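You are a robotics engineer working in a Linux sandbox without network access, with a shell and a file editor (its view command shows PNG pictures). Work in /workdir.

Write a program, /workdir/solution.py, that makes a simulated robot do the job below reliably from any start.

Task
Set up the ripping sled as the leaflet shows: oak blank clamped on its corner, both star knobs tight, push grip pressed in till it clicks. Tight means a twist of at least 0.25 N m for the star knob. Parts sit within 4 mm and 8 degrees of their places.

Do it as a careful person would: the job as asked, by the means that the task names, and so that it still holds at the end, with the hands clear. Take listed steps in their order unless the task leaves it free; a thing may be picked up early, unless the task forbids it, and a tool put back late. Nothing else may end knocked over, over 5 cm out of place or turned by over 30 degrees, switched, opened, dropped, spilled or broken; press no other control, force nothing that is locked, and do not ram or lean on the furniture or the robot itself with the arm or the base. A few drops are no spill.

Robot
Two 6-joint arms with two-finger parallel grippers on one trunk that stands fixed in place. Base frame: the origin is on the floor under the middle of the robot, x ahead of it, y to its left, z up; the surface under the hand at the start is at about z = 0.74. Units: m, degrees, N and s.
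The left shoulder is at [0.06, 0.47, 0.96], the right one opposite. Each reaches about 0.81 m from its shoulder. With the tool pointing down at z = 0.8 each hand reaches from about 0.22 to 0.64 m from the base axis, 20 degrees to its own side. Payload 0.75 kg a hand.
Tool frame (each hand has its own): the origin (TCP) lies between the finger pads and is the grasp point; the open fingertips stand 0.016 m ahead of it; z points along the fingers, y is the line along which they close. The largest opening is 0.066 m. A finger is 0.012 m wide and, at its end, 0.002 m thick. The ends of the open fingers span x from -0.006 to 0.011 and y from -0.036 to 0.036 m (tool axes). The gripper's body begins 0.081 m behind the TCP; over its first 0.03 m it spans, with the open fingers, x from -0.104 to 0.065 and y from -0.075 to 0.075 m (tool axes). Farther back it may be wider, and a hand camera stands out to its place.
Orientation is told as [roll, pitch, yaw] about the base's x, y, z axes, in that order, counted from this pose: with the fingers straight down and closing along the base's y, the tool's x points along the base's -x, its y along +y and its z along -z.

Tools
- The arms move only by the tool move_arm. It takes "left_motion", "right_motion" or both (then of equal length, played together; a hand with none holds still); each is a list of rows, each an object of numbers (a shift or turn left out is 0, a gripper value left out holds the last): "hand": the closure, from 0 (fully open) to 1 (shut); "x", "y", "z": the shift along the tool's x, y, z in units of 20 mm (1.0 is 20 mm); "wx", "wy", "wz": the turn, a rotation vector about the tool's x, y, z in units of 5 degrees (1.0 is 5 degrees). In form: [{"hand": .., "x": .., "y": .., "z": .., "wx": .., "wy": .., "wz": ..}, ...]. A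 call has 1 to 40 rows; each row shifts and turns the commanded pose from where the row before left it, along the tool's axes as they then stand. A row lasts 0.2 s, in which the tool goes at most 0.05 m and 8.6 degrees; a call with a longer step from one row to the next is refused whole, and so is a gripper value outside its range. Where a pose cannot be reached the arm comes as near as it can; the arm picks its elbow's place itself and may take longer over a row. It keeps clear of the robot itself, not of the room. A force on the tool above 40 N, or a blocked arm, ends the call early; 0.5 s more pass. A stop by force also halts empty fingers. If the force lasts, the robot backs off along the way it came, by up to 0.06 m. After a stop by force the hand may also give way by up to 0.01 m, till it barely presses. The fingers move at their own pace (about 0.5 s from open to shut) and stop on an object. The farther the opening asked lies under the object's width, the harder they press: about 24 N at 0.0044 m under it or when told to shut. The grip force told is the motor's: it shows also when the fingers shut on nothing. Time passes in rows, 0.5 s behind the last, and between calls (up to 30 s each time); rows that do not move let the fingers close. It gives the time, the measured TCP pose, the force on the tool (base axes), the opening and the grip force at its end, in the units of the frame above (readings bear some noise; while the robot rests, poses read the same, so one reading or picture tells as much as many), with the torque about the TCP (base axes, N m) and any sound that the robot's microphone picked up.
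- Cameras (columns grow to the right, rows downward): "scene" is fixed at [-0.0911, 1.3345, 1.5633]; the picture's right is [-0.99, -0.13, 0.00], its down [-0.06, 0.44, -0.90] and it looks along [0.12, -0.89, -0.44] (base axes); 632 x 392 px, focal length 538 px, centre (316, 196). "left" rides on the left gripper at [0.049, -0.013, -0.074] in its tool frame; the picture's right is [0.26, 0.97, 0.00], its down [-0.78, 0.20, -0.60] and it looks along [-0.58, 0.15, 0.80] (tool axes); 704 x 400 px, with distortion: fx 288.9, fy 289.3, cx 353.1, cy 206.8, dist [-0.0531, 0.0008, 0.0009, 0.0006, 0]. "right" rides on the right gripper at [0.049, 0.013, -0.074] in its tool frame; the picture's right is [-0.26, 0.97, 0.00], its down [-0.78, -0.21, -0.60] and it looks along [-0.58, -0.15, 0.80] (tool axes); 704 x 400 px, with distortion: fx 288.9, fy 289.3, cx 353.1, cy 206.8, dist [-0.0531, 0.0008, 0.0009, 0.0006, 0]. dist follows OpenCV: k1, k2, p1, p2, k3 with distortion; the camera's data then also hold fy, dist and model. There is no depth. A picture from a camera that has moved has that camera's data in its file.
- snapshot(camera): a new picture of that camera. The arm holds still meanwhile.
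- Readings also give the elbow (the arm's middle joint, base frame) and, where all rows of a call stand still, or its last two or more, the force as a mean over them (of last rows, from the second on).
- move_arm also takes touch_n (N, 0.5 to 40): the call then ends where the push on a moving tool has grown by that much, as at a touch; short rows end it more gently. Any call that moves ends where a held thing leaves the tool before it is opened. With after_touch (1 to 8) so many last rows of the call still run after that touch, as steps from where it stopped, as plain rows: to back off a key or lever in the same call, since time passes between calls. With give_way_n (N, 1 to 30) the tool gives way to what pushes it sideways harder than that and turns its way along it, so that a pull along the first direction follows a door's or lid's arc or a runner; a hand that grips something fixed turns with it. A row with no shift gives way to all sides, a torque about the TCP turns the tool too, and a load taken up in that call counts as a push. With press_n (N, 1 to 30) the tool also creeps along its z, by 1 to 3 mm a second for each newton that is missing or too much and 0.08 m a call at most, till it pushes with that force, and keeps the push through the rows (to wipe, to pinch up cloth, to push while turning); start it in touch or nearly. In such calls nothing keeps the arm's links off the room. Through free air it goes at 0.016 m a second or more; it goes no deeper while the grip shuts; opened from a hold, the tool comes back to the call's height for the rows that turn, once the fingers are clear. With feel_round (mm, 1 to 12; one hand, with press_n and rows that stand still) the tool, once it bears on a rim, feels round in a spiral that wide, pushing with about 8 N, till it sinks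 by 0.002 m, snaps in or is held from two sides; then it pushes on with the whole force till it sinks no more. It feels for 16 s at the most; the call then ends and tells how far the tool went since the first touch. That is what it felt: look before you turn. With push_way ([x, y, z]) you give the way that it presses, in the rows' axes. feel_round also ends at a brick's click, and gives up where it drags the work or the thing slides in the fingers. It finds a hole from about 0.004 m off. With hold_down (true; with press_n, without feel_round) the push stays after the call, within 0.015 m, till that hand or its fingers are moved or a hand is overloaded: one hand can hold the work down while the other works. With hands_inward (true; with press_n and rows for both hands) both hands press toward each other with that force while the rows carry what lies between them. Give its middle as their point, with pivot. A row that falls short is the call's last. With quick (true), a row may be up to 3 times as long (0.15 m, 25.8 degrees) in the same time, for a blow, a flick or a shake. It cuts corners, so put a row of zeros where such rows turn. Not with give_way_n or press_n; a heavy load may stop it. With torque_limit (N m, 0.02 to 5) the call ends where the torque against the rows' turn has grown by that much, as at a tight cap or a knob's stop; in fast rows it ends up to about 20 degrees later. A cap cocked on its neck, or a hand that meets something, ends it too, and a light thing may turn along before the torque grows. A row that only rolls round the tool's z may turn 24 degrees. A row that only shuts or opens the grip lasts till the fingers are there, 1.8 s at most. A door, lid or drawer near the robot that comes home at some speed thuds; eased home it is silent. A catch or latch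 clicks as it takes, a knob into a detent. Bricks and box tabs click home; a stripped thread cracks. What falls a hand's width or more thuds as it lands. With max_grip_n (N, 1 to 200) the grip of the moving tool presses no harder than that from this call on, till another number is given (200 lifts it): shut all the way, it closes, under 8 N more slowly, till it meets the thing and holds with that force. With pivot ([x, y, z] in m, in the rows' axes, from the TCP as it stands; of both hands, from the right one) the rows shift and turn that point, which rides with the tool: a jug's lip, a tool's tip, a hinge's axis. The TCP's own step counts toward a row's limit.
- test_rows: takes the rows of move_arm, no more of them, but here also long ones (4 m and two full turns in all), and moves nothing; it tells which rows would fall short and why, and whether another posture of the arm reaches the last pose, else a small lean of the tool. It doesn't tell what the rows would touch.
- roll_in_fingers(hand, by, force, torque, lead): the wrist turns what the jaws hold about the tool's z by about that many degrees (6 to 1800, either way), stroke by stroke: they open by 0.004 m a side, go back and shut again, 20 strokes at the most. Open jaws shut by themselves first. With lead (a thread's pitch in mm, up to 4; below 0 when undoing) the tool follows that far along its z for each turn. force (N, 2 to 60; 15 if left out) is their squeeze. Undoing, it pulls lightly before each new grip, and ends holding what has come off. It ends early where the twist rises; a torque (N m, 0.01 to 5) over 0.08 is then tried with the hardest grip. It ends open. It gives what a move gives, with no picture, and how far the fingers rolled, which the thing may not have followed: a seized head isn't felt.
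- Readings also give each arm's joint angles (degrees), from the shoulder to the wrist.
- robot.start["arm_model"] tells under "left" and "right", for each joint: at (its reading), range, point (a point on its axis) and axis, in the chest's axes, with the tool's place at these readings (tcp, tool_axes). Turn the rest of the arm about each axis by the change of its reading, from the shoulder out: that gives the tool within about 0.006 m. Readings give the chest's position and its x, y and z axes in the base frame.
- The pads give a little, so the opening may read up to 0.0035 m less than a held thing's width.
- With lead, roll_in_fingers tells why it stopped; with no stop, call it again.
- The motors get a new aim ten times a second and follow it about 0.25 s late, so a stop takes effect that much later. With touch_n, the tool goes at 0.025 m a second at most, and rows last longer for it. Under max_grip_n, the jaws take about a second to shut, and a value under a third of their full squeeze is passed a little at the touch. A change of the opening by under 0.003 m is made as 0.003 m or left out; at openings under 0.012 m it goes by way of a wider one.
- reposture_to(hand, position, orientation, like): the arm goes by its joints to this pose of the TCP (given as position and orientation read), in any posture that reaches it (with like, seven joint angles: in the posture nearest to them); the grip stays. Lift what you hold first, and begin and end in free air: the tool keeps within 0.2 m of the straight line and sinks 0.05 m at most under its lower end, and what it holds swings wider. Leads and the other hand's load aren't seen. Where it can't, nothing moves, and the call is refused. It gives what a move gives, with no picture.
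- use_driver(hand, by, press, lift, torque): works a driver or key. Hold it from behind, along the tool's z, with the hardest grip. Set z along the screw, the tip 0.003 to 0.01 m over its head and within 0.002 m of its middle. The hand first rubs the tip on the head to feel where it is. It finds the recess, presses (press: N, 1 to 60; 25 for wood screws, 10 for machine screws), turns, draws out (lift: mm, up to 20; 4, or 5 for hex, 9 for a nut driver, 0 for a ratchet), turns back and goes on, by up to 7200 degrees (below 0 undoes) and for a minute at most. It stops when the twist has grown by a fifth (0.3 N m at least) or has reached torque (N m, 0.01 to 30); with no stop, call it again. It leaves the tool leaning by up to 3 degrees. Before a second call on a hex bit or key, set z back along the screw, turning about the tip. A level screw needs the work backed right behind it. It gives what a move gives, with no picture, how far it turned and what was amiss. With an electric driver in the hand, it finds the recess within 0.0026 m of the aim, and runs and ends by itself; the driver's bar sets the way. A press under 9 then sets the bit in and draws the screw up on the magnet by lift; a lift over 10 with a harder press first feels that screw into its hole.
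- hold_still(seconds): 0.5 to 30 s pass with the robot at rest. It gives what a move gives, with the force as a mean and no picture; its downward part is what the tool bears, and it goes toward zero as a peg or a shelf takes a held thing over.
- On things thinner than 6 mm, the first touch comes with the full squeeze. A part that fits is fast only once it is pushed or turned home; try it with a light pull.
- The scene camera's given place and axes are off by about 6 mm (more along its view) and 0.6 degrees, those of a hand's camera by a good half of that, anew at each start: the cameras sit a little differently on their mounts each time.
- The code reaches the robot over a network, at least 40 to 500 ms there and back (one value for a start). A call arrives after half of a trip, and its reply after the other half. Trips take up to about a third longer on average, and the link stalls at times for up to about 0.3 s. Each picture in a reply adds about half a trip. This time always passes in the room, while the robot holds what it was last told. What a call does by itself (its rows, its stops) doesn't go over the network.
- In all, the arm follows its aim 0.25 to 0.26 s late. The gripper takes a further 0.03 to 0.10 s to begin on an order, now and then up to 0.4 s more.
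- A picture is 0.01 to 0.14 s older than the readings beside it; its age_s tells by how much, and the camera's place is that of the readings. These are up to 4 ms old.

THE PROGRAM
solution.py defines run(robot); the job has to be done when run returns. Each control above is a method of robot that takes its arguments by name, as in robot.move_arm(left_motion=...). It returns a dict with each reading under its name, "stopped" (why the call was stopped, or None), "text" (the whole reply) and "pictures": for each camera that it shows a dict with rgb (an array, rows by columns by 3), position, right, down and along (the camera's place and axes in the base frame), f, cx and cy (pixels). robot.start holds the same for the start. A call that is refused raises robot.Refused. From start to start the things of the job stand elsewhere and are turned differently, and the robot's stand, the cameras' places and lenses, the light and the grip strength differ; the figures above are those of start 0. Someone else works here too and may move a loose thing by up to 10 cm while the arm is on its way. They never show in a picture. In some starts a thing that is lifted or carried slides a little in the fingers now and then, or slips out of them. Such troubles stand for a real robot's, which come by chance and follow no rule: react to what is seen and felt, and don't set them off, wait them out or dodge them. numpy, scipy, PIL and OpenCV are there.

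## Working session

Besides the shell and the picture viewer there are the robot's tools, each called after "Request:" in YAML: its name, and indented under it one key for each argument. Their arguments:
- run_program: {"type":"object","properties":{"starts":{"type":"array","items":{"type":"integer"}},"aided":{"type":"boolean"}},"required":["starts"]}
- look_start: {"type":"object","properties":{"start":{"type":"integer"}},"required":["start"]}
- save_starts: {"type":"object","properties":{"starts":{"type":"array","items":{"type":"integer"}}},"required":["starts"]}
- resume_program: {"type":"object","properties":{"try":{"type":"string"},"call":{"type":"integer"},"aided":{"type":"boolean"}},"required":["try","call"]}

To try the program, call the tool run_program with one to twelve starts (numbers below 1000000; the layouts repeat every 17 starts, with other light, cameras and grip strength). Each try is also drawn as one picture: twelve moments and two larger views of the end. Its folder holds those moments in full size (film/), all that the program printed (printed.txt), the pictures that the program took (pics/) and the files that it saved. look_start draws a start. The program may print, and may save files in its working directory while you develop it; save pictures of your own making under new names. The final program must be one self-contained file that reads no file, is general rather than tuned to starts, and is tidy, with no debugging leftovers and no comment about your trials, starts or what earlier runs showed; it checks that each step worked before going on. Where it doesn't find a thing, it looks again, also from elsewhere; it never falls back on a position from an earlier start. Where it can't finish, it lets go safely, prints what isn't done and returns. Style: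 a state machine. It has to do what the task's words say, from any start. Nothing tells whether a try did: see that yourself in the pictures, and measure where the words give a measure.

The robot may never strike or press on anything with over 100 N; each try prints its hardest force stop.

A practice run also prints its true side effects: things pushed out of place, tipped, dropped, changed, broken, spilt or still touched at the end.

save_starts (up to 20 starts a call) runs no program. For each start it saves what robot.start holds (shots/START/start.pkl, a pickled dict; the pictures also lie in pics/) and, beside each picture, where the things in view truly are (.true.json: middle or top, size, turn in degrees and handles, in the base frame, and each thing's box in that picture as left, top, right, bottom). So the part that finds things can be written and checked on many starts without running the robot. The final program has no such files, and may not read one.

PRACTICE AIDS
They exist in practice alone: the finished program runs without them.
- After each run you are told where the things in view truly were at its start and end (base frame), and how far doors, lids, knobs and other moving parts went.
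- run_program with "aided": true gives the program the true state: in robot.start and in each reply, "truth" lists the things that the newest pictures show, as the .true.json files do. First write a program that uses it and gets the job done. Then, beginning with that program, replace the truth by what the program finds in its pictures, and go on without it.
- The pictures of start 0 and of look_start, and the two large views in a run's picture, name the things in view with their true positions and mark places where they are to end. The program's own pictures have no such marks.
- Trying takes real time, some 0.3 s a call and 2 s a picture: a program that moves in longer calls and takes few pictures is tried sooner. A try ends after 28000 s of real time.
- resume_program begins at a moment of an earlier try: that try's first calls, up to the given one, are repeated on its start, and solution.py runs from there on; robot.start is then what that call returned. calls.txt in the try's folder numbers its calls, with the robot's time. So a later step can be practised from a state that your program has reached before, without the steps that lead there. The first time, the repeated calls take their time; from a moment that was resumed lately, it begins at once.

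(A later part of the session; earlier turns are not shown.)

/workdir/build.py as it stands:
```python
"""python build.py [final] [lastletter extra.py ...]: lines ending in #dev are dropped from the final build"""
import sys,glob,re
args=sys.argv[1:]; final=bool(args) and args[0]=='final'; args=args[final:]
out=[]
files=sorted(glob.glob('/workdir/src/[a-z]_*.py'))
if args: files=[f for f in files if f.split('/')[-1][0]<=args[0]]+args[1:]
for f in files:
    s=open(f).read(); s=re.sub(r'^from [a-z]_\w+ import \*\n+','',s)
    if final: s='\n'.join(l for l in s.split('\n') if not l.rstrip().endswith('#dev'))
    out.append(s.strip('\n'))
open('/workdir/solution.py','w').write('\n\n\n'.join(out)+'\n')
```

```bash
cd /workdir && sed -n 1880,2290p solution.py
```

```text
        self.remap()

    # ------------------------------------------------------------ getting about

    def chart(self, but=(), extra=()):
        standing = [thing for thing in self.things if thing.carrier not in self.arms and thing not in but]
        return Space(self.table, self.clutter, self.bare, bodies(standing) + list(extra))

    def remap(self, *but):
        self.space = self.chart(but)

    def other(self, arm):
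        return self.arms[1 - self.arms.index(arm)]

    def load(self, arm):
        return next((thing for thing in self.things if thing.carrier is arm), None)

    def hull(self, arm):
        """Points all over the gripper and what it holds."""
        load = self.load(arm)
        return np.vstack([BODY_SKIN, *on_fingers(FINGER_SKIN, arm.width if load else OPEN)]
                         + ([apply(load.local, load.kind.cloud[::5])] if load else []))

    def travel(self, arm, goal, width=None):
        """Goes to these joint readings, over all that stands in the way."""
        points, ways = self.hull(arm), []
        if width is not None:
            arm.hand = 1 - width / OPEN
        for lifts in sorted(itertools.product((0, 4, 8, 14, 22), repeat=2), key=sum):
            corners = [arm.q] + [q - [0, lift * DEG, 0, 0, 0, 0] for q, lift in zip((arm.q, goal), lifts) if lift] + [goal]
            poses = arm.pose(np.vstack([np.linspace(a, b, 3 + int(np.abs(a - b).max() / 0.04))
                                        for a, b in zip(corners, corners[1:])]))
            height = (poses[:, 2, :3] @ points.T).min(1) + poses[:, 2, 3] - self.table
            clear = np.minimum(self.space.clear(poses, points), height - 0.06)
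            along = np.r_[0, np.cumsum(np.linalg.norm(np.diff(poses[:, :3] @ [0.08, 0, 0, 1], axis=0), axis=1))]
            need = np.minimum(np.minimum(clear[0] + 0.3 * along, clear[-1] + 0.3 * (along[-1] - along)), 0.03)
            ways.append(((clear - need).min() - sum(lifts) * 0.05 * MM, corners))
            if (clear - need).min() > -3 * MM:
                break
        arm.move(*max(ways, key=lambda way: way[0])[1][1:])

    def park(self, arm):
        goal = arm.joints(frame(rot_z(-0.3 * arm.sign) @ DOWN, arm.shoulder + [0.27, 0.02 * arm.sign, 0.09]))[0]
        if np.abs(goal - arm.q).max() > 0.12:
            self.travel(arm, goal)

    def use(self, arm):
        """Readies one arm for work, and gets the other out of its way."""
        self.remap()
        self.park(self.other(arm))
        arm.sync()

    def vantage(self, arm, point, distance, turn):
        """Joint readings at which the camera looks at a point from about so far, the tool turned about like this."""
        options = np.array(list(itertools.product(range(-40, 41, 10), range(-30, 51, 10), (1, 1.2, 1.45, 1.75))))
        outward = rot_z(heading(point - arm.shoulder))
        poses = np.tile(np.eye(4), (len(options), 1, 1))
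        poses[:, :3, :3] = outward @ spin(1, -options[:, 1] * DEG) @ outward.T @ spin(2, options[:, 0] * DEG) @ turn
        ahead = arm.seat[:3, 3] + distance * options[:, 2:] * (arm.seat[:3, :3] @ LOOK)
        poses[:, :3, 3] = point - (poses[:, :3, :3] @ ahead[..., None])[..., 0]
        q, spare = arm.joints(poses)
        fine = (spare > 0.01) & (arm.room(q) > 8 * DEG) & (self.space.clear(poses, self.hull(arm)) > 0.018)
        cost = (((options - [0, 0, 1]) / [20, 10, 0.12]) ** 2).sum(1)
        return q[fine][cost[fine].argmin()] if fine.any() else None

    # ------------------------------------------------------------ looking

    def look(self, arm):
        picture = self.link.call("snapshot", camera=arm.side)["pictures"][arm.side]
        return Sight(arm, picture).mask()

    def tour(self, arm, middle, views, spin_by=0):
        """Takes these views round a point, as far as the arm can."""
        sights, side = [], -arm.sign
        for x, y, distance, swing, tilt, roll in views:
            point = middle + [x, side * y, 0]
            turn = rot_z(heading(point - arm.shoulder) + side * swing * DEG) @ rot_y(-tilt * DEG) @ DOWN
            q = self.vantage(arm, point, distance, turn @ rot_z(side * (roll + spin_by) * DEG))
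            if q is not None:
                self.travel(arm, q, None if self.load(arm) else OPEN)
                sights.append(self.look(arm))
        return sights

    def view(self, arm, thing, turn):
        """Pictures of a resting thing from close by: of its middle, or of both ends of a long one."""
        sights, half = [], thing.kind.cloud[:, 1].max() * thing.pose[:3, 1] * 0.8
        for point in [thing.middle + half, thing.middle - half] if thing.kind is BLANK else [thing.middle]:
            q = self.vantage(arm, point, 0.165, upright(turn))
            if q is not None:
                self.travel(arm, q, OPEN)
                sights.insert(0, self.look(arm))
        sights = sights or self.tour(arm, thing.middle, NEAR_VIEWS[1:2])
        if not sights:
            raise Trouble(f"there is no way to look at the {thing.kind.name}")
        return sights

    def assembly(self):
        """The sled and the parts that sit snugly in it, as one shape."""
        shape = Shape()
        shape.join(SLED.shape, np.eye(4), 1)
        for thing in self.things:
            if thing.snug:
                shape.join(thing.kind.shape, thing.local, 3)
        return shape

    def lock(self, sight, reach):
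        """The sled's match in a picture, within so many millimetres of its place; None if it isn't plain to see."""
        cov, shape, pose = 4 * self.gauge.doubt(sight), self.assembly(), self.sled.pose
        others = bodies([thing for thing in self.things if not thing.snug], self.sled)
        others.append((GRIPPER, self.other(sight.arm).pose()))
        match = fit([(sight.view, sight.camera, others)], shape, pose, cov, (5, 3, 2, 1.2, 0.8, 0.8))
        if reach and match.count > 20 and (match.score < 0.64 or cov[3, 3] > DEG ** 2):
            wide = roam(sight, shape, pose, cov + spread(5, 5, 0, 0, 0, 3), others, reach)
            match = wide if wide.merit > max(match.merit + 0.04, 0.56) and wide.count > 80 else match
        return match if match.merit > 0.54 else None

    def fix(self, sight, reach=0):
        """Corrects the sled's place and the arm's errors by a picture; gives the sled's pose as that one shows it."""
        self.gauge.loosen(0.5 * MM, 0.2 * DEG)
        match = self.lock(sight, reach)
        if match is None:
            return None
        moved = gap(self.sled.pose, match.pose)
        if norm(moved[:2]) > 3 * MM or abs(moved[5]) > DEG:
            self.gauge.loosen(norm(moved[:2]), abs(moved[5]))
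        seen = inv(sight.camera) @ match.pose
        self.gauge.learn([(sight.arm, sight.q, seen, match.info)])
        return sight.camera @ seen

    def regain(self, arm):
        """Finds the sled again from farther off."""
        for view in NEAR_VIEWS:
            for sight in self.tour(arm, self.sled.pose[:3, 3], [view]):
                if self.fix(sight, 42) is not None:
                    return self.remap()
                match = find_sled(sight, self.assembly(), self.table, spread(20, 20, 1, 0.3, 0.3, 8))
                if match.score > 0.58 and match.count > 150:
                    self.gauge.move(match.pose)
                    self.fix(sight)
                    return self.remap()
        raise Trouble("the sled isn't to be seen")

    def refit(self, thing, sights):
        """A resting thing's match in pictures from close by, the newest first."""
        kind, others, widths = thing.kind, bodies(self.things, thing), (6, 4, 2, 1.2, 0.8)
        square = squared(kind, thing.pose, self.table)
        prior = thing.pose if square is None else square
        shifts = np.array([shift(x, y) for x in np.arange(-9, 10, 3) * MM for y in np.arange(-9, 10, 3) * MM])
        scores = scan(sights[0].view, kind.shape, inv(sights[0].camera) @ prior, inv(prior) @ shifts @ prior, 9)
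        starts, match = [prior] + peaks(scores, shifts @ prior, 2, 4 * MM), NO_MATCH
        if square is not None:
            match = best(lay_over(kind, start, resting(kind, start, 3, 4, 0.5, 0.2), sights, others, widths) for start in starts)
        if kind is WASHER and 0 < match.score < 0.6 and len(sights) > 1:
            match = best([match, lay_over(kind, match.pose, resting(kind, square, 3, 4, 0.5, 0.2), sights[:1], others, widths)])
        if kind.leans or match.score < 0.66:
            askew = best(lay_over(kind, start, resting(kind, start, 3, 4, 3, 6), sights, others, widths)
                         for start in starts + [thing.pose])
            sunk = apply(askew.pose, kind.cloud)[:, 2].min() < self.table - 1.2 * MM
            match = askew if askew.merit > match.merit + (0.1 if sunk else 0.04) else match
        return match

    def locate(self, thing, sights):
        """Sets a resting thing's pose by pictures from close by, the newest first."""
        match = self.refit(thing, sights)
        newest = lay_over(thing.kind, match.pose, spread(1, 1, 1, 1, 1, 1), sights[:1], bodies(self.things, thing), (1.2, 0.8))
        mistaken = any(is_same(thing.kind, match.pose, other) for other in self.things if other is not thing)
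        if match.sureness < 0.38 or newest.count > 30 and newest.score < 0.3 or mistaken:
            raise Lost(thing)
        sunk = self.table - apply(match.pose, thing.kind.cloud)[:, 2].min() if thing.kind is WASHER else 0
        thing.place(shift(z=max(sunk - 0.2 * MM, 0)) @ match.pose, thing.carrier)

    def behold(self, thing, sight):
        """Sets a held thing's pose in the fingers by a picture."""
        kind, others, prior = thing.kind, bodies(self.things, thing), thing.pose
        pad = inv(thing.local) @ shift(*PAD)
        cov = adjoint(pad) @ spread(1.2, 0.6, 1.2, 2, 5, 2) @ adjoint(pad).T
        slides = np.array([pad @ frame(rot_y(a * DEG), mm(x, 0, z)) @ inv(pad)
                           for a in range(-36, 37, 6) for x in range(-12, 13, 3) for z in range(-9, 13, 3)])
        scores = scan(sight.view, kind.shape, inv(sight.camera) @ prior, slides, 11, 100)
        stayed, *slid = [lay_over(kind, prior @ slide, cov, [sight], others, (6, 4, 2, 1.2, 0.8, 0.8))
                         for slide in [np.eye(4)] + peaks(scores, slides, 3, 4 * MM)]
        least = np.clip(0.58, stayed.score + 0.1, stayed.score + 0.17)
        match = best([stayed] + [match for match in slid if match.score > least and match.evidence > stayed.evidence + 10])
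        if match.merit > 0.42:
            thing.place(match.pose, thing.carrier)

    def witness(self, thing, goal):
        """Sets a long held thing's pose by the other hand's picture of its end and the sled, which it hides from its own."""
        holder, arm, reach = thing.carrier, self.other(thing.carrier), thing.kind.cloud[:, 1].max()
        end = min(apply(goal, [(0, reach, 0), (0, -reach, 0)]), key=lambda point: norm(point - arm.shoulder))
        hand = [(GRIPPER, holder.pose())]
        self.space = self.chart(extra=hand + [(thing.kind.shape, thing.pose)])
        arm.sync()
        for sight in self.tour(arm, end, [(0, 0, 0.18, 0, 0, -45)]):
            sled = self.fix(sight, 21)
            if sled is None:
                self.regain(arm)
                break
            match = best(lay_over(thing.kind, thing.pose @ shift(y=y), spread(2, 3, 2, 1.5, 2, 1.5), [sight],
                                  bodies(self.things, thing) + hand, (6, 4, 2, 1.2, 0.8, 0.8)) for y in mm(0, -5, 5, -10, 10))
            if match.merit > 0.5:
                thing.place(self.sled.pose @ inv(sled) @ match.pose, holder)
        self.remap()

    def observe(self, thing, seated):
        """Looks at a held part and its seat, which is given in the sled's frame; gives the seat as the hand will find it."""
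        sight, sled = self.look(thing.carrier), None
        self.behold(thing, sight)
        if thing.kind is BLANK:
            self.witness(thing, self.sled.pose @ seated)
        else:
            sled = self.fix(sight, 9)
        return (self.sled.pose if sled is None else sled) @ seated

    def is_seated(self, arm, thing, seated):
        """Looks at a part that was let go in its seat, which is given in the sled's frame, and notes where it truly is."""
        def near(pose, metres):
            off = gap(self.sled.pose @ seated, pose)
            return norm(off[:3]) < metres and norm(off[3:]) < 7 * DEG

        self.use(arm)
        kind, sights = thing.kind, self.view(arm, thing, arm.pose()[:3, :3])
        if self.fix(sights[0], 21) is None:
            self.regain(arm)
        # From straight above, an end stop that leans in its pocket looks much like one that stands.
        for again in (False, True) if near(thing.pose, 10 * MM) and kind is not STOP else (True,):
            sights = sights + self.tour(arm, thing.middle, CLOSE_VIEWS) if again else sights
            goal, others = self.sled.pose @ seated, bodies(self.things, thing)
            snug = lay_over(kind, goal, resting(kind, goal, 0.7, 2, 0.3, 0.5), sights, others, (3, 2, 1.2, 0.8))
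            leaning = [goal @ frame(rot_y(a * DEG), mm(-a / 5, 0, 3 + abs(a) / 7)) for a in (-35, -10, 10, 35)]
            free = best(lay_over(kind, start, spread(2, 2, 2, 4, 4, 4), sights, others, (6, 4, 2, 1.2, 0.8))
                        for start in [goal, thing.pose, shift(z=8 * MM) @ goal] + leaning * (kind in (VEE, STOP)))
            least = max(0.42, free.merit - (0.1 if again or near(free.pose, 5 * MM) else 0.02))
            for match in (snug, free):
                if match.merit > least and near(match.pose, 3.2 * MM):
                    thing.place(match.pose, self.gauge, kind in (VEE, STOP, GRIP, POST, BLANK))
                    return True
            if free.merit > (0.45 if again else max(0.58, snug.merit + 0.22)):
                thing.place(free.pose)
                return False
        raise Lost(thing)

    # ------------------------------------------------------------ looking round

    def overview(self, arm):
        """A picture that shows the sled, and the sled's pose in it."""
        for x, y in ((0.48, 0), (0.45, 0.15), (0.45, -0.15), (0.6, 0), (0.35, 0)):
            for sight in self.tour(arm, np.array([x, y, self.table]), [(0, 0, 0.39, 0, 0, -45)]):
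                match = find_sled(sight, SLED.shape, self.table, spread(20, 20, 15, 4, 4, 8))
                if match.score > 0.66 and match.count > 250:
                    return sight, match.pose
        raise Trouble("the sled isn't to be seen")

    def calibrate(self):
        """Finds the sled, and from views of it, how far the arms and their cameras are from their readings."""
        sightings, taken = [], []
        for arm in self.arms:
            self.use(arm)
            first, pose = self.overview(arm)
            if arm is self.arms[0]:
                level = frame(rot_z(heading(pose[:3, 0])), [*pose[:2, 3], self.table]) @ SLED.rests[0]
                self.gauge = Gauge(self.arms, level)
                self.sled = Thing(SLED, level, self.gauge)
                self.things = [self.sled]
                self.clutter[np.hypot(Space.X - level[0, 3], Space.Y - level[1, 3]) < 0.33] = 0.1
                self.remap()
            sights = [first] + self.tour(arm, self.sled.pose[:3, 3], SLED_VIEWS)
            arm.seat, score = find_mount([sight.unmask().view for sight in sights[:3]], arm.width, arm.seat)
            count = 0
            for sight in sights:
                match = self.lock(sight.mask(), 42)
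                if match and match.score > 0.68 and match.count > 60:
                    sightings.append((arm, sight.q, inv(sight.camera) @ match.pose, match.info))
                    self.gauge.learn(sightings, afresh=True)
                    count += 1
            if count < 3 or score < 0.55:
                raise Trouble(f"the {arm.side} camera couldn't be set by the sled")
            taken += sights + self.tour(arm, self.sled.pose[:3, 3], TABLE_VIEWS)
        for sight in taken:
            match = self.lock(sight, 0) if all(sight.q is not q for _, q, _, _ in sightings) else None
            if match and match.score > 0.72 and match.count > 150:
                sightings.append((sight.arm, sight.q, inv(sight.camera) @ match.pose, match.info))
        self.gauge.learn(sightings, afresh=True)
        self.gauge.anchor()
        self.table = (self.sled.pose @ inv(SLED.rests[0]))[2, 3]
        return taken

    def lacking(self, kind):
        return kind.count - sum(thing.kind is kind for thing in self.things)

    def take_stock(self, sights):
        """Adds the things that these pictures show on the table and that aren't known yet, and maps the rest."""
        for kind in filter(self.lacking, KINDS):
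            seeds = seeds_for(kind, sights, self.table, self.things, self.lacking(kind))
            self.things += find(kind, seeds, sights, self.things, self.lacking(kind))
        self.map_table(sights)

    def map_table(self, sights):
        """Notes what else stands on the table, and the bare table among the kit."""
        heights, bare = carve(sights, self.table, self.things)
        self.clutter = heights * ~(footprints(self.things, self.table, 0.012) & (heights < 0.03))
        among = np.zeros(heights.shape, np.uint8)
        corners = np.argwhere(footprints(self.things, self.table, 0.008))[:, ::-1].astype(np.int32)
        cv2.fillConvexPoly(among, cv2.convexHull(corners), 1)
        self.bare = (bare | footprints(self.things[1:], self.table, 0.012)) & (cv2.dilate(among, np.ones((13, 13))) > 0)
        self.remap()

    def ground(self):
        """The table with the known things on it."""
        return Space(self.table, np.zeros_like(self.clutter), self.bare, bodies(self.things), True)

    def suspects(self, kind, spot, reach, sights):
        """The places within so far of a spot where the pictures hint at a thing of this kind, the likeliest first."""
        ground, turns, places = self.ground(), lies(kind), []
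        tiles = [spot + [x, y, 0] for x, y in itertools.product(np.arange(-12, 13) * 0.1, repeat=2) if math.hypot(x, y) <= reach]
        away = cv2.distanceTransform(np.uint8(~self.bare), cv2.DIST_L2, 3) * Space.CELL
        guesses = [fallen(kind, turns, tile, 48 * MM, sights, ground, False) for tile in tiles
                   if PLATFORM[0] < tile[0] < 0.86 and abs(tile[1]) < 0.8 and away[Space.cells(tile)] < 0.22]
        poses = peaks(*map(np.concatenate, zip(*guesses)), 50, 8 * MM) if guesses else []

        def promise(match):
            foreign = self.clutter[Space.cells(apply(match.pose, kind.cloud))].mean() > 0.015
            return match.sureness - 0.3 * min(norm(apply(match.pose, kind.middle) - spot), 0.3) - 0.12 * foreign

        for match in sorted(likeliest(kind, poses, 7, sights, ground, self.things), key=promise, reverse=True):
            middle = apply(match.pose, kind.middle)
            if match.sureness > 0.34 and middle[0] > PLATFORM[0] + 0.02 and all(norm(middle - place) > 0.025 for place in places):
                places.append(middle)
        return places

    def miss(self, thing):
        """Takes a thing off the map and puts it on the list of those to look for."""
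        thing.place(thing.pose)
        self.things.remove(thing)
        self.missing.append(thing)

    def recheck(self, spot, sights):
        """Misses the loose parts near a spot that aren't in their places in these pictures."""
        for thing in [thing for thing in self.things if thing.kind.pinches and not thing.carrier]:
            if norm(thing.middle - spot) < 0.06 + thing.kind.radius:
                match = lay_over(thing.kind, thing.pose, resting(thing.kind, thing.pose, 3, 5, 1.5, 3), sights,
                                 bodies(self.things, thing), (6, 4, 2, 1.2, 0.8))
                if match.count > 150 and match.sureness < 0.33:
                    self.miss(thing)

    def close_ups(self, kind, spot):
        """Pictures of a spot, from as close by as suits a thing of this kind."""
        arm = min(self.arms, key=lambda arm: norm(arm.shoulder - spot))
        self.use(arm)
        return self.tour(arm, spot, [(0, 0, 0.15 + kind.radius, 0, 10, roll) for roll in (-75, 0, 75)])

    def examine(self, kind, spot, reach, least):
        """Looks from close by for a thing of this kind within so far of a spot, however it lies; tells if it is there."""
        sights = self.close_ups(kind, spot)
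        self.recheck(spot, sights)
        match = pick_out(kind, spot, reach, sights, self.ground(), self.things)
        thing = Thing(kind, match.pose)
        if match.sureness < least + 0.08 * (self.clutter[Space.cells(thing.middle)] > 0.012):
            return False
        closer = self.refit(thing, sights)
        thing.place((closer if closer.merit > match.merit - 0.08 else match).pose)
        self.things.append(thing)
        self.clutter[footprints([thing], self.table, 0.015)] = 0
        return True

    def fill_gaps(self, sights):
        """Has a closer look where the survey's pictures hint at the washers' rail or a part that is still lacking."""
        if self.lacking(WASHER):
            self.things = [thing for thing in self.things if thing.kind is not RAIL]
            places = self.suspects(RAIL, self.sled.pose[:3, 3], 1.2, sights)[:2]
            self.take_stock(sights + [sight for place in places for sight in self.close_ups(RAIL, place)])
        for kind in KINDS:
            places = self.suspects(kind, self.sled.pose[:3, 3], 1.2, sights) if kind.pinches and self.lacking(kind) else []
            for place in places[:3]:
                if self.lacking(kind):
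                    self.examine(kind, place, 28 * MM, 0.5)

    def seek(self, kind, spot, rounds):
        """Looks for a missing thing round the spot where it was last, and then all over the table; less choosy each round."""
        sights, seen, least, sled = [], [], 0.46 - 0.025 * rounds, self.sled.pose[:3, 3]
        spot = np.r_[spot[:2], self.table]
        near, far = sorted(self.arms, key=lambda arm: norm(arm.shoulder - spot))
        for arms, point, views, reach in (([near], spot, NEAR_VIEWS, 0.15), ([far], spot, NEAR_VIEWS, 0.45),
                                          ([near, far], sled, TABLE_VIEWS, 1.2)):
            for arm in arms:
                self.use(arm)
                sights += self.tour(arm, point, views, (0, 35, -35)[rounds % 3])
            places = [place for place in self.suspects(kind, spot, reach, sights)
                      if all(norm(place - other) > 0.025 for other in seen)][:4 if point is sled else 2]
            if any(self.examine(kind, place, 28 * MM, least) for place in places):
                return True
            if not seen and self.examine(kind, spot, 72 * MM, least):
                return True
            seen += places + [spot]
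        return False


# ---------------------------------------------------------------- handling

TIGHT = 0.25


class Hands(Rig):
    """The motions that the job is made of."""

    def opening(self, hold, tool, most):
        """The widest opening, up to so much over the part's width, at which the hand can come and go."""
        poses = np.array([shift(*hold.way_out(tool) * way) @ tool for way in mm(0, 10, 22, 35)])
        widths = np.minimum(hold.width + np.arange(most, SLACK - MM, -4 * MM), OPEN)
        return max(widths, key=lambda width: min(self.space.gripper(poses, width).min(), 4 * MM))
```

```bash
cd /workdir && cp -r src old_src16 && python build.py final && cp solution.py final_a.py && md5sum solution.py && grep -n "open(\|print(" solution.py
```

```text
ab2a7fd11b99e2f3b4102b76d5cf312d  solution.py
2821:            print("The hands couldn't be taken away:", trouble)
2823:        print(f"Not done: {', '.join(undone)} ({self.trouble})" if undone else "The sled is set up.")
```

Request:
run_program:
  starts: [171,172,173,174,175,176]

```text
start 171: the program ran to its end; ended at 1888 s after 1154 calls; force stops 0; side effects: none; picture: runs/045_start171/film.png
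truly, at the start (base frame, m): vee block middle [0.322, 0.223, 0.755], turned 28.0 degrees; end stop middle [0.659, 0.033, 0.766], turned 42.0 degrees; heel post middle [0.664, -0.232, 0.777], turned -154.0 degrees; clamp bar middle [0.644, 0.099, 0.748], turned -117.0 degrees; washer middle [0.322, -0.26, 0.753], turned -90.0 degrees; vee block middle [0.342, 0.369, 0.755], turned 88.0 degrees; end stop middle [0.438, 0.259, 0.766], turned 153.0 degrees; heel post middle [0.431, -0.191, 0.777], turned 36.0 degrees; clamp bar middle [0.495, 0.272, 0.748], turned 17.0 degrees; washer middle [0.378, -0.26, 0.753], turned -90.0 degrees; short oak blank middle [0.33, -0.013, 0.755], turned -74.0 degrees; star knob middle [0.646, -0.046, 0.751], turned 11.0 degrees; star knob middle [0.538, -0.178, 0.751], turned -15.0 degrees; push grip middle [0.688, -0.155, 0.755], turned -26.0 degrees; ripping sled middle [0.492, 0.025, 0.79], turned -90.0 degrees; rubber ring middle [0.538, 0.432, 0.744], turned -90.0 degrees
truly, at the end (base frame, m): vee block middle [0.458, -0.047, 0.768], turned -90.0 degrees; end stop middle [0.458, -0.105, 0.773], turned -90.0 degrees; heel post middle [0.533, -0.046, 0.785], turned -151.0 degrees; clamp bar middle [0.496, -0.047, 0.818], turned -91.0 degrees; washer middle [0.5, 0.093, 0.827], turned 142.0 degrees; vee block middle [0.458, 0.093, 0.768], turned 90.0 degrees; end stop middle [0.458, 0.153, 0.773], turned -90.0 degrees; heel post middle [0.534, 0.094, 0.785], turned 133.0 degrees; clamp bar middle [0.496, 0.093, 0.818], turned -90.0 degrees; short oak blank middle [0.458, 0.023, 0.79], turned 90.0 degrees; star knob middle [0.5, 0.094, 0.84], turned -84.0 degrees; star knob middle [0.5, -0.046, 0.84], turned 54.0 degrees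; push grip middle [0.528, 0.024, 0.787], turned -134.0 degrees; rubber ring middle [0.538, 0.432, 0.744], turned -90.0 degrees; rubber ring middle [0.538, 0.5, 0.744], turned -90.0 degrees; rubber ring middle [0.538, 0.568, 0.744], turned -90.0 degrees
The sled is set up.

start 172: the program ran to its end; ended at 1780 s after 982 calls; force stops 0; side effects: none; picture: runs/045_start172/film.png
truly, at the start (base frame, m): vee block middle [0.552, -0.109, 0.755], turned -2.0 degrees; end stop middle [0.286, 0.077, 0.766], turned -140.0 degrees; heel post middle [0.431, -0.476, 0.777], turned 90.0 degrees; clamp bar middle [0.618, 0.088, 0.748], turned -117.0 degrees; vee block middle [0.291, -0.006, 0.755], turned 143.0 degrees; end stop middle [0.336, 0.156, 0.766], turned 13.0 degrees; heel post middle [0.626, -0.367, 0.777], turned 177.0 degrees; clamp bar middle [0.296, 0.252, 0.748], turned 97.0 degrees; short oak blank middle [0.29, -0.179, 0.755], turned -89.0 degrees; star knob middle [0.54, -0.326, 0.751], turned -52.0 degrees; star knob middle [0.587, -0.23, 0.751], turned 0.0 degrees; push grip middle [0.409, -0.33, 0.755], turned -173.0 degrees; ripping sled middle [0.442, -0.125, 0.79], turned -90.0 degrees; rubber ring middle [0.488, 0.282, 0.744], turned -90.0 degrees; leaflet middle [0.816, -0.238, 0.873], turned -95.0 degrees; rubber ring middle [0.552, 0.282, 0.744], turned -90.0 degrees
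truly, at the end (base frame, m): vee block middle [0.41, -0.056, 0.768], turned -90.0 degrees; end stop middle [0.408, -0.254, 0.773], turned 90.0 degrees; heel post middle [0.485, -0.056, 0.785], turned -45.0 degrees; clamp bar middle [0.446, -0.197, 0.818], turned -89.0 degrees; vee block middle [0.408, -0.196, 0.768], turned 90.0 degrees; end stop middle [0.41, 0.003, 0.773], turned 89.0 degrees; heel post middle [0.484, -0.197, 0.785], turned -105.0 degrees; clamp bar middle [0.447, -0.056, 0.818], turned -90.0 degrees; washer middle [0.451, -0.197, 0.827], turned -125.0 degrees; short oak blank middle [0.409, -0.126, 0.79], turned 90.0 degrees; star knob middle [0.45, -0.196, 0.84], turned -142.0 degrees; star knob middle [0.451, -0.056, 0.84], turned 40.0 degrees; push grip middle [0.479, -0.126, 0.787], turned 170.0 degrees; rubber ring middle [0.488, 0.418, 0.744], turned -90.0 degrees; rubber ring middle [0.488, 0.35, 0.744], turned -90.0 degrees; rubber ring middle [0.552, 0.418, 0.744], turned -90.0 degrees
The sled is set up.

start 173: the program ran to its end; ended at 1963 s after 1201 calls; force stops 0; side effects: none; picture: runs/045_start173/film.png
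truly, at the start (base frame, m): vee block middle [0.506, 0.344, 0.755], turned 71.0 degrees; end stop middle [0.383, 0.112, 0.766], turned -74.0 degrees; heel post middle [0.474, -0.408, 0.777], turned 2.0 degrees; clamp bar middle [0.531, 0.258, 0.748], turned -52.0 degrees; washer middle [0.382, -0.362, 0.753], turned -85.0 degrees; vee block middle [0.471, 0.132, 0.755], turned -92.0 degrees; end stop middle [0.417, 0.19, 0.766], turned 136.0 degrees; heel post middle [0.356, -0.137, 0.777], turned 100.0 degrees; clamp bar middle [0.656, 0.204, 0.748], turned -57.0 degrees; washer middle [0.434, -0.362, 0.753], turned -95.0 degrees; short oak blank middle [0.416, -0.169, 0.755], turned -84.0 degrees; star knob middle [0.571, -0.287, 0.751], turned -95.0 degrees; star knob middle [0.498, -0.302, 0.751], turned 48.0 degrees; push grip middle [0.713, -0.283, 0.755], turned -21.0 degrees; ripping sled middle [0.542, -0.075, 0.79], turned -90.0 degrees
truly, at the end (base frame, m): vee block middle [0.51, -0.008, 0.768], turned -91.0 degrees; end stop middle [0.506, -0.206, 0.773], turned -91.0 degrees; heel post middle [0.585, -0.009, 0.785], turned -35.0 degrees; clamp bar middle [0.548, -0.009, 0.818], turned -90.0 degrees; vee block middle [0.507, -0.148, 0.768], turned 89.0 degrees; end stop middle [0.511, 0.052, 0.773], turned 89.0 degrees; heel post middle [0.583, -0.148, 0.785], turned -142.0 degrees; clamp bar middle [0.545, -0.148, 0.818], turned -89.0 degrees; washer middle [0.549, -0.148, 0.827], turned 112.0 degrees; short oak blank middle [0.508, -0.078, 0.79], turned 89.0 degrees; star knob middle [0.552, -0.008, 0.84], turned -54.0 degrees; star knob middle [0.549, -0.148, 0.84], turned -71.0 degrees; push grip middle [0.579, -0.079, 0.787], turned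 -117.0 degrees; rubber ring middle [0.588, 0.468, 0.744], turned -90.0 degrees; rubber ring middle [0.588, 0.4, 0.744], turned -90.0 degrees; rubber ring middle [0.588, 0.332, 0.744], turned -90.0 degrees
The sled is set up.

start 174: the program ran to its end; ended at 1944 s after 1148 calls; force stops 0; side effects: none; picture: runs/045_start174/film.png
truly, at the start (base frame, m): vee block middle [0.32, 0.198, 0.755], turned -120.0 degrees; end stop middle [0.707, 0.245, 0.766], turned 21.0 degrees; heel post middle [0.637, -0.006, 0.777], turned 116.0 degrees; clamp bar middle [0.412, 0.313, 0.748], turned 14.0 degrees; washer middle [0.319, -0.261, 0.753], turned -84.0 degrees; vee block middle [0.511, 0.252, 0.755], turned 51.0 degrees; end stop middle [0.327, 0.335, 0.766], turned 13.0 degrees; heel post middle [0.516, -0.174, 0.777], turned 18.0 degrees; clamp bar middle [0.629, 0.363, 0.748], turned -97.0 degrees; washer middle [0.377, -0.258, 0.753], turned -88.0 degrees; short oak blank middle [0.31, 0.004, 0.755], turned 82.0 degrees; star knob middle [0.605, -0.172, 0.751], turned -137.0 degrees; star knob middle [0.625, 0.077, 0.751], turned -82.0 degrees; push grip middle [0.389, -0.188, 0.755], turned -110.0 degrees; ripping sled middle [0.492, 0.025, 0.79], turned -90.0 degrees; rubber ring middle [0.538, 0.432, 0.744], turned -90.0 degrees
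truly, at the end (base frame, m): vee block middle [0.458, -0.039, 0.768], turned 93.0 degrees; end stop middle [0.461, -0.098, 0.773], turned 93.0 degrees; heel post middle [0.527, 0.105, 0.785], turned 164.0 degrees; clamp bar middle [0.495, -0.038, 0.818], turned -87.0 degrees; vee block middle [0.452, 0.101, 0.768], turned -87.0 degrees; end stop middle [0.448, 0.16, 0.773], turned 93.0 degrees; heel post middle [0.533, -0.036, 0.785], turned -116.0 degrees; clamp bar middle [0.489, 0.102, 0.818], turned -87.0 degrees; washer middle [0.493, 0.102, 0.827], turned 98.0 degrees; short oak blank middle [0.455, 0.03, 0.79], turned -87.0 degrees; star knob middle [0.5, -0.037, 0.84], turned -97.0 degrees; star knob middle [0.493, 0.103, 0.84], turned -136.0 degrees; push grip middle [0.524, 0.034, 0.787], turned -172.0 degrees; rubber ring middle [0.538, 0.432, 0.744], turned -90.0 degrees; rubber ring middle [0.538, 0.5, 0.744], turned -90.0 degrees; rubber ring middle [0.538, 0.568, 0.744], turned -90.0 degrees
The sled is set up.

start 175: the program ran to its end; ended at 2016 s after 1255 calls; force stops 0; side effects: none; picture: runs/045_start175/film.png
truly, at the start (base frame, m): vee block middle [0.42, 0.288, 0.755], turned -92.0 degrees; end stop middle [0.63, 0.143, 0.766], turned 128.0 degrees; heel post middle [0.643, -0.132, 0.777], turned -36.0 degrees; clamp bar middle [0.535, 0.123, 0.748], turned 67.0 degrees; washer middle [0.322, -0.36, 0.753], turned -90.0 degrees; vee block middle [0.319, 0.221, 0.755], turned -49.0 degrees; end stop middle [0.414, 0.217, 0.766], turned -13.0 degrees; heel post middle [0.394, -0.277, 0.777], turned 38.0 degrees; clamp bar middle [0.632, 0.224, 0.748], turned -93.0 degrees; washer middle [0.37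, -0.358, 0.753], turned -94.0 degrees; short oak blank middle [0.318, -0.071, 0.755], turned -96.0 degrees; star knob middle [0.322, -0.29, 0.751], turned 118.0 degrees; star knob middle [0.573, -0.28, 0.751], turned 8.0 degrees; push grip middle [0.631, 0.004, 0.755], turned 16.0 degrees; ripping sled middle [0.492, -0.075, 0.79], turned -90.0 degrees
truly, at the end (base frame, m): vee block middle [0.457, -0.15, 0.768], turned 90.0 degrees; end stop middle [0.457, -0.209, 0.773], turned -90.0 degrees; heel post middle [0.532, -0.01, 0.785], turned -97.0 degrees; clamp bar middle [0.495, -0.15, 0.818], turned -89.0 degrees; washer middle [0.499, -0.01, 0.827], turned 129.0 degrees; vee block middle [0.457, -0.01, 0.768], turned 90.0 degrees; end stop middle [0.457, 0.049, 0.773], turned 90.0 degrees; heel post middle [0.533, -0.15, 0.785], turned 98.0 degrees; clamp bar middle [0.495, -0.01, 0.818], turned -90.0 degrees; washer middle [0.499, -0.151, 0.827], turned -110.0 degrees; short oak blank middle [0.457, -0.081, 0.79], turned -90.0 degrees; star knob middle [0.499, -0.15, 0.84], turned 23.0 degrees; push grip middle [0.527, -0.08, 0.787], turned 137.0 degrees
The sled is set up.

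start 176: the program ran to its end; ended at 2729 s after 1241 calls; force stops 0; side effects: none; picture: runs/045_start176/film.png
truly, at the start (base frame, m): vee block middle [0.378, 0.324, 0.755], turned -131.0 degrees; end stop middle [0.394, 0.247, 0.766], turned 39.0 degrees; heel post middle [0.351, -0.091, 0.777], turned 126.0 degrees; clamp bar middle [0.499, 0.379, 0.748], turned 43.0 degrees; washer middle [0.329, -0.159, 0.753], turned -88.0 degrees; vee block middle [0.399, 0.474, 0.755], turned 52.0 degrees; end stop middle [0.691, 0.221, 0.766], turned -140.0 degrees; heel post middle [0.625, -0.156, 0.777], turned 156.0 degrees; clamp bar middle [0.606, 0.103, 0.748], turned -14.0 degrees; washer middle [0.374, -0.16, 0.753], turned -90.0 degrees; short oak blank middle [0.334, 0.091, 0.755], turned 111.0 degrees; star knob middle [0.418, -0.077, 0.751], turned -86.0 degrees; star knob middle [0.619, -0.078, 0.751], turned 4.0 degrees; push grip middle [0.463, -0.205, 0.76], turned -44.0 degrees; ripping sled middle [0.492, 0.125, 0.79], turned -90.0 degrees
truly, at the end (base frame, m): end stop middle [0.462, 0.26, 0.773], turned 86.0 degrees; heel post middle [0.533, 0.196, 0.785], turned 92.0 degrees; clamp bar middle [0.495, 0.199, 0.818], turned -93.0 degrees; washer middle [0.5, 0.198, 0.827], turned -46.0 degrees; vee block middle [0.458, 0.201, 0.768], turned 86.0 degrees; heel post middle [0.523, 0.057, 0.785], turned 144.0 degrees; clamp bar middle [0.486, 0.059, 0.818], turned -94.0 degrees; short oak blank middle [0.453, 0.13, 0.79], turned 86.0 degrees; star knob middle [0.5, 0.198, 0.84], turned -175.0 degrees; star knob middle [0.49, 0.059, 0.84], turned 11.0 degrees; push grip middle [0.523, 0.127, 0.787], turned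 152.0 degrees; rubber ring middle [0.538, 0.532, 0.744], turned -90.0 degrees; rubber ring middle [0.538, 0.6, 0.744], turned -90.0 degrees; rubber ring middle [0.602, 0.532, 0.744], turned -90.0 degrees; rubber ring middle [0.538, 0.668, 0.744], turned -90.0 degrees
The sled is set up.
```

View /workdir/runs/045_start176/film.png

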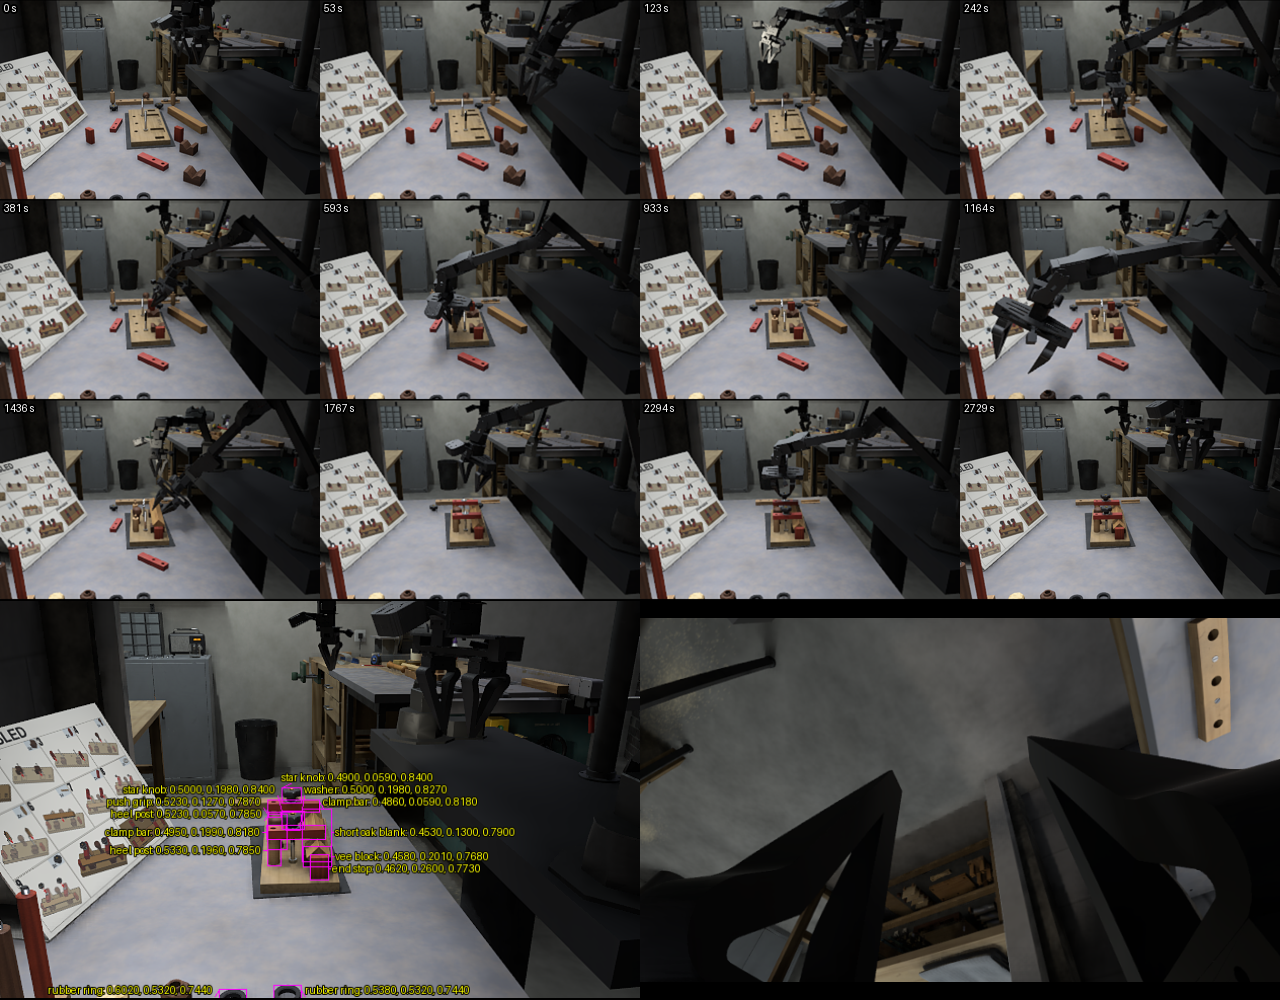

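```bash
cd /workdir && ls runs/045_start176 runs/045_start176/film && head -5 runs/045_start176/calls.txt && for s in 171 172 173 174 175 176; do echo $s; cat runs/045_start$s/printed.txt; grep -iv "move_arm$\|snapshot$\|reposture_to$" runs/045_start$s/calls.txt | head -5; done
```

```text
runs/045_start176:
calls.txt
film
film.png
pics
printed.txt
solution.py

runs/045_start176/film:
00_0s.png
01_53s.png
02_123s.png
03_242s.png
04_381s.png
05_593s.png
06_933s.png
07_1164s.png
08_1436s.png
09_1767s.png
10_2294s.png
11_2729s.png
1 3.8 s move_arm
2 4.9 s reposture_to
3 7.5 s move_arm
4 7.9 s snapshot
5 12.0 s move_arm
171
The sled is set up.
172
The sled is set up.
173
The sled is set up.
174
The sled is set up.
175
The sled is set up.
176
The sled is set up.
```

```bash
cd /workdir && cat show.py; ls runs/045_start176/pics | grep png | wc -l; ls runs/045_start176/pics | grep png | tr '\n' ' '
```

```text
"""show.py RUN n1,n2,tag,... [cols] [scale] [crop]"""
from dev import *
from e_parts import *
K={k.name:k for k in KINDS+[SLED]}
log=pickle.load(open('runs/'+sys.argv[1]+'/log.pkl','rb'))
tags=sys.argv[2].split(','); ims=[]; first=min(c['n'] for c in log['calls']+log['pics'])-1
import glob
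for d in log['pics']:
    if d['tag'] in tags or str(d['n']) in tags:
        if 'jpg' in d: bgr=cv2.imdecode(d['jpg'],1)
        else:
            import json
            f=min(glob.glob(f"runs/{sys.argv[1]}/pics/*_{d['side']}.json"),key=lambda f:norm(np.array(json.load(open(f))['position'])-d['meta']['position'])); bgr=cv2.imread(f[:-4]+'png')
        v=View(dict(d['meta'],rgb=bgr[...,::-1])); v.free=free_pixels(v,d['seat'],d['w'])
        im=draw(v,[(K[k].shape,inv(d['cam'])@P) for k,P in d['items']] if 'raw' not in tags else [],float(sys.argv[4]) if len(sys.argv)>4 else 1,.65,eval(sys.argv[5]) if len(sys.argv)>5 else (100,0,604,300))
        cv2.putText(im,f"{d['n']} {d['tag']}",(5,18),0,.6,(0,0,255),2); ims.append(im)
mont(ims,'v/a.png',int(sys.argv[3]) if len(sys.argv)>3 else 3)
248
000_left.png 000_right.png 000_scene.png 005_left.png 007_left.png 010_left.png 013_left.png 015_left.png 018_left.png 022_left.png 024_left.png 027_left.png 029_left.png 032_left.png 034_left.png 037_left.png 039_left.png 045_right.png 047_right.png 050_right.png 053_right.png 055_right.png 058_right.png 061_right.png 063_right.png 066_right.png 068_right.png 071_right.png 073_right.png 076_right.png 078_right.png 083_left.png 086_left.png 093_left.png 095_left.png 1006_right.png 1009_right.png 1019_right.png 1021_right.png 1042_left.png 1046_left.png 1056_left.png 1068_left.png 1080_left.png 1090_left.png 1099_left.png 1108_left.png 1118_left.png 111_left.png 1127_left.png 1138_left.png 1148_left.png 1157_left.png 1166_left.png 1175_left.png 1187_left.png 118_left.png 1199_left.png 1212_left.png 121_left.png 1224_left.png 1246_left.png 1256_left.png 125_left.png 1269_left.png 1273_left.png 1292_left.png 1296_left.png 134_left.png 136_left.png 145_left.png 151_left.png 155_left.png 158_left.png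 165_left.png 167_left.png 182_left.png 189_left.png 191_left.png 193_left.png 197_left.png 200_left.png 209_left.png 211_left.png 228_left.png 234_left.png 237_left.png 239_left.png 243_right.png 247_right.png 254_right.png 266_left.png 270_left.png 280_left.png 282_left.png 298_left.png 305_left.png 308_left.png 323_left.png 326_left.png 334_left.png 336_left.png 351_left.png 357_left.png 362_right.png 365_right.png 377_right.png 389_left.png 396_right.png 398_right.png 400_right.png 403_right.png 405_right.png 407_right.png 411_right.png 413_right.png 415_right.png 418_right.png 424_right.png 426_right.png 428_right.png 431_right.png 433_right.png 435_right.png 439_right.png 442_right.png 447_right.png 449_right.png 451_right.png 454_right.png 457_right.png 459_right.png 462_right.png 464_right.png 466_right.png 471_left.png 473_left.png 475_left.png 478_left.png 480_left.png 482_left.png 486_left.png 488_left.png 490_left.png 494_right.png 496_right.png 498_right.png 500_right.png 502_right.png 504_right.png 506_right.png 508_right.png 512_left.png 515_left.png 517_left.png 519_left.png 521_left.png 523_left.png 525_left.png 527_left.png 530_left.png 533_left.png 535_left.png 538_left.png 540_left.png 542_left.png 545_left.png 547_left.png 549_left.png 556_right.png 558_right.png 560_right.png 563_right.png 565_right.png 567_right.png 570_right.png 573_right.png 575_right.png 578_right.png 583_right.png 585_right.png 587_right.png 590_right.png 593_right.png 595_right.png 598_right.png 601_right.png 606_right.png 608_right.png 624_right.png 630_right.png 634_left.png 636_left.png 639_left.png 644_left.png 646_left.png 649_right.png 651_left.png 654_right.png 665_left.png 668_right.png 675_left.png 677_left.png 680_left.png 683_left.png 689_left.png 691_left.png 705_left.png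 711_left.png 714_left.png 717_left.png 729_left.png 731_left.png 741_left.png 744_left.png 755_left.png 757_left.png 767_left.png 773_left.png 777_right.png 780_right.png 787_right.png 789_right.png 803_right.png 809_right.png 813_left.png 816_left.png 821_left.png 823_left.png 834_left.png 840_left.png 843_left.png 845_left.png 848_left.png 851_left.png 860_left.png 862_left.png 876_left.png 880_left.png 892_left.png 905_left.png 918_left.png 931_left.png 945_left.png 956_left.png 968_left.png 979_left.png 990_left.png 
```

```bash
cd /workdir && cat > pm.py <<'E'
"""pm.py RUN n,n,... [cols] [scale]: montage of a run's own pictures"""
import sys,glob,cv2,numpy as np
run=sys.argv[1]; cols=int(sys.argv[3]) if len(sys.argv)>3 else 3; sc=float(sys.argv[4]) if len(sys.argv)>4 else 0.75
files=sorted(glob.glob(f'runs/{run}/pics/*.png'),key=lambda f:int(f.split('/')[-1].split('_')[0]))
num=lambda f:int(f.split('/')[-1].split('_')[0])
ims=[]
for t in sys.argv[2].split(','):
    if t.startswith('-'): fs=[files[int(t)]]
    elif ':' in t:
        a,b=map(int,t.split(':')); fs=[f for f in files if a<=num(f)<=b]
    else: fs=[f for f in files if num(f)==int(t)]
    for f in fs:
        im=cv2.imread(f); im=cv2.resize(im,(int(704*sc),int(400*sc)),interpolation=cv2.INTER_AREA)
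        im=np.uint8(255*(im/255.)**0.7)
        cv2.putText(im,f.split('/')[-1][:-4],(5,18),0,.6,(0,0,255),2); ims.append(im)
while len(ims)%cols: ims.append(np.zeros_like(ims[0]))
cv2.imwrite('v/a.png',np.vstack([np.hstack(ims[i:i+cols]) for i in range(0,len(ims),cols)]))
E
./py pm.py 045_start176 351:400,593:630 4 0.62
```

```text
(no output)
```

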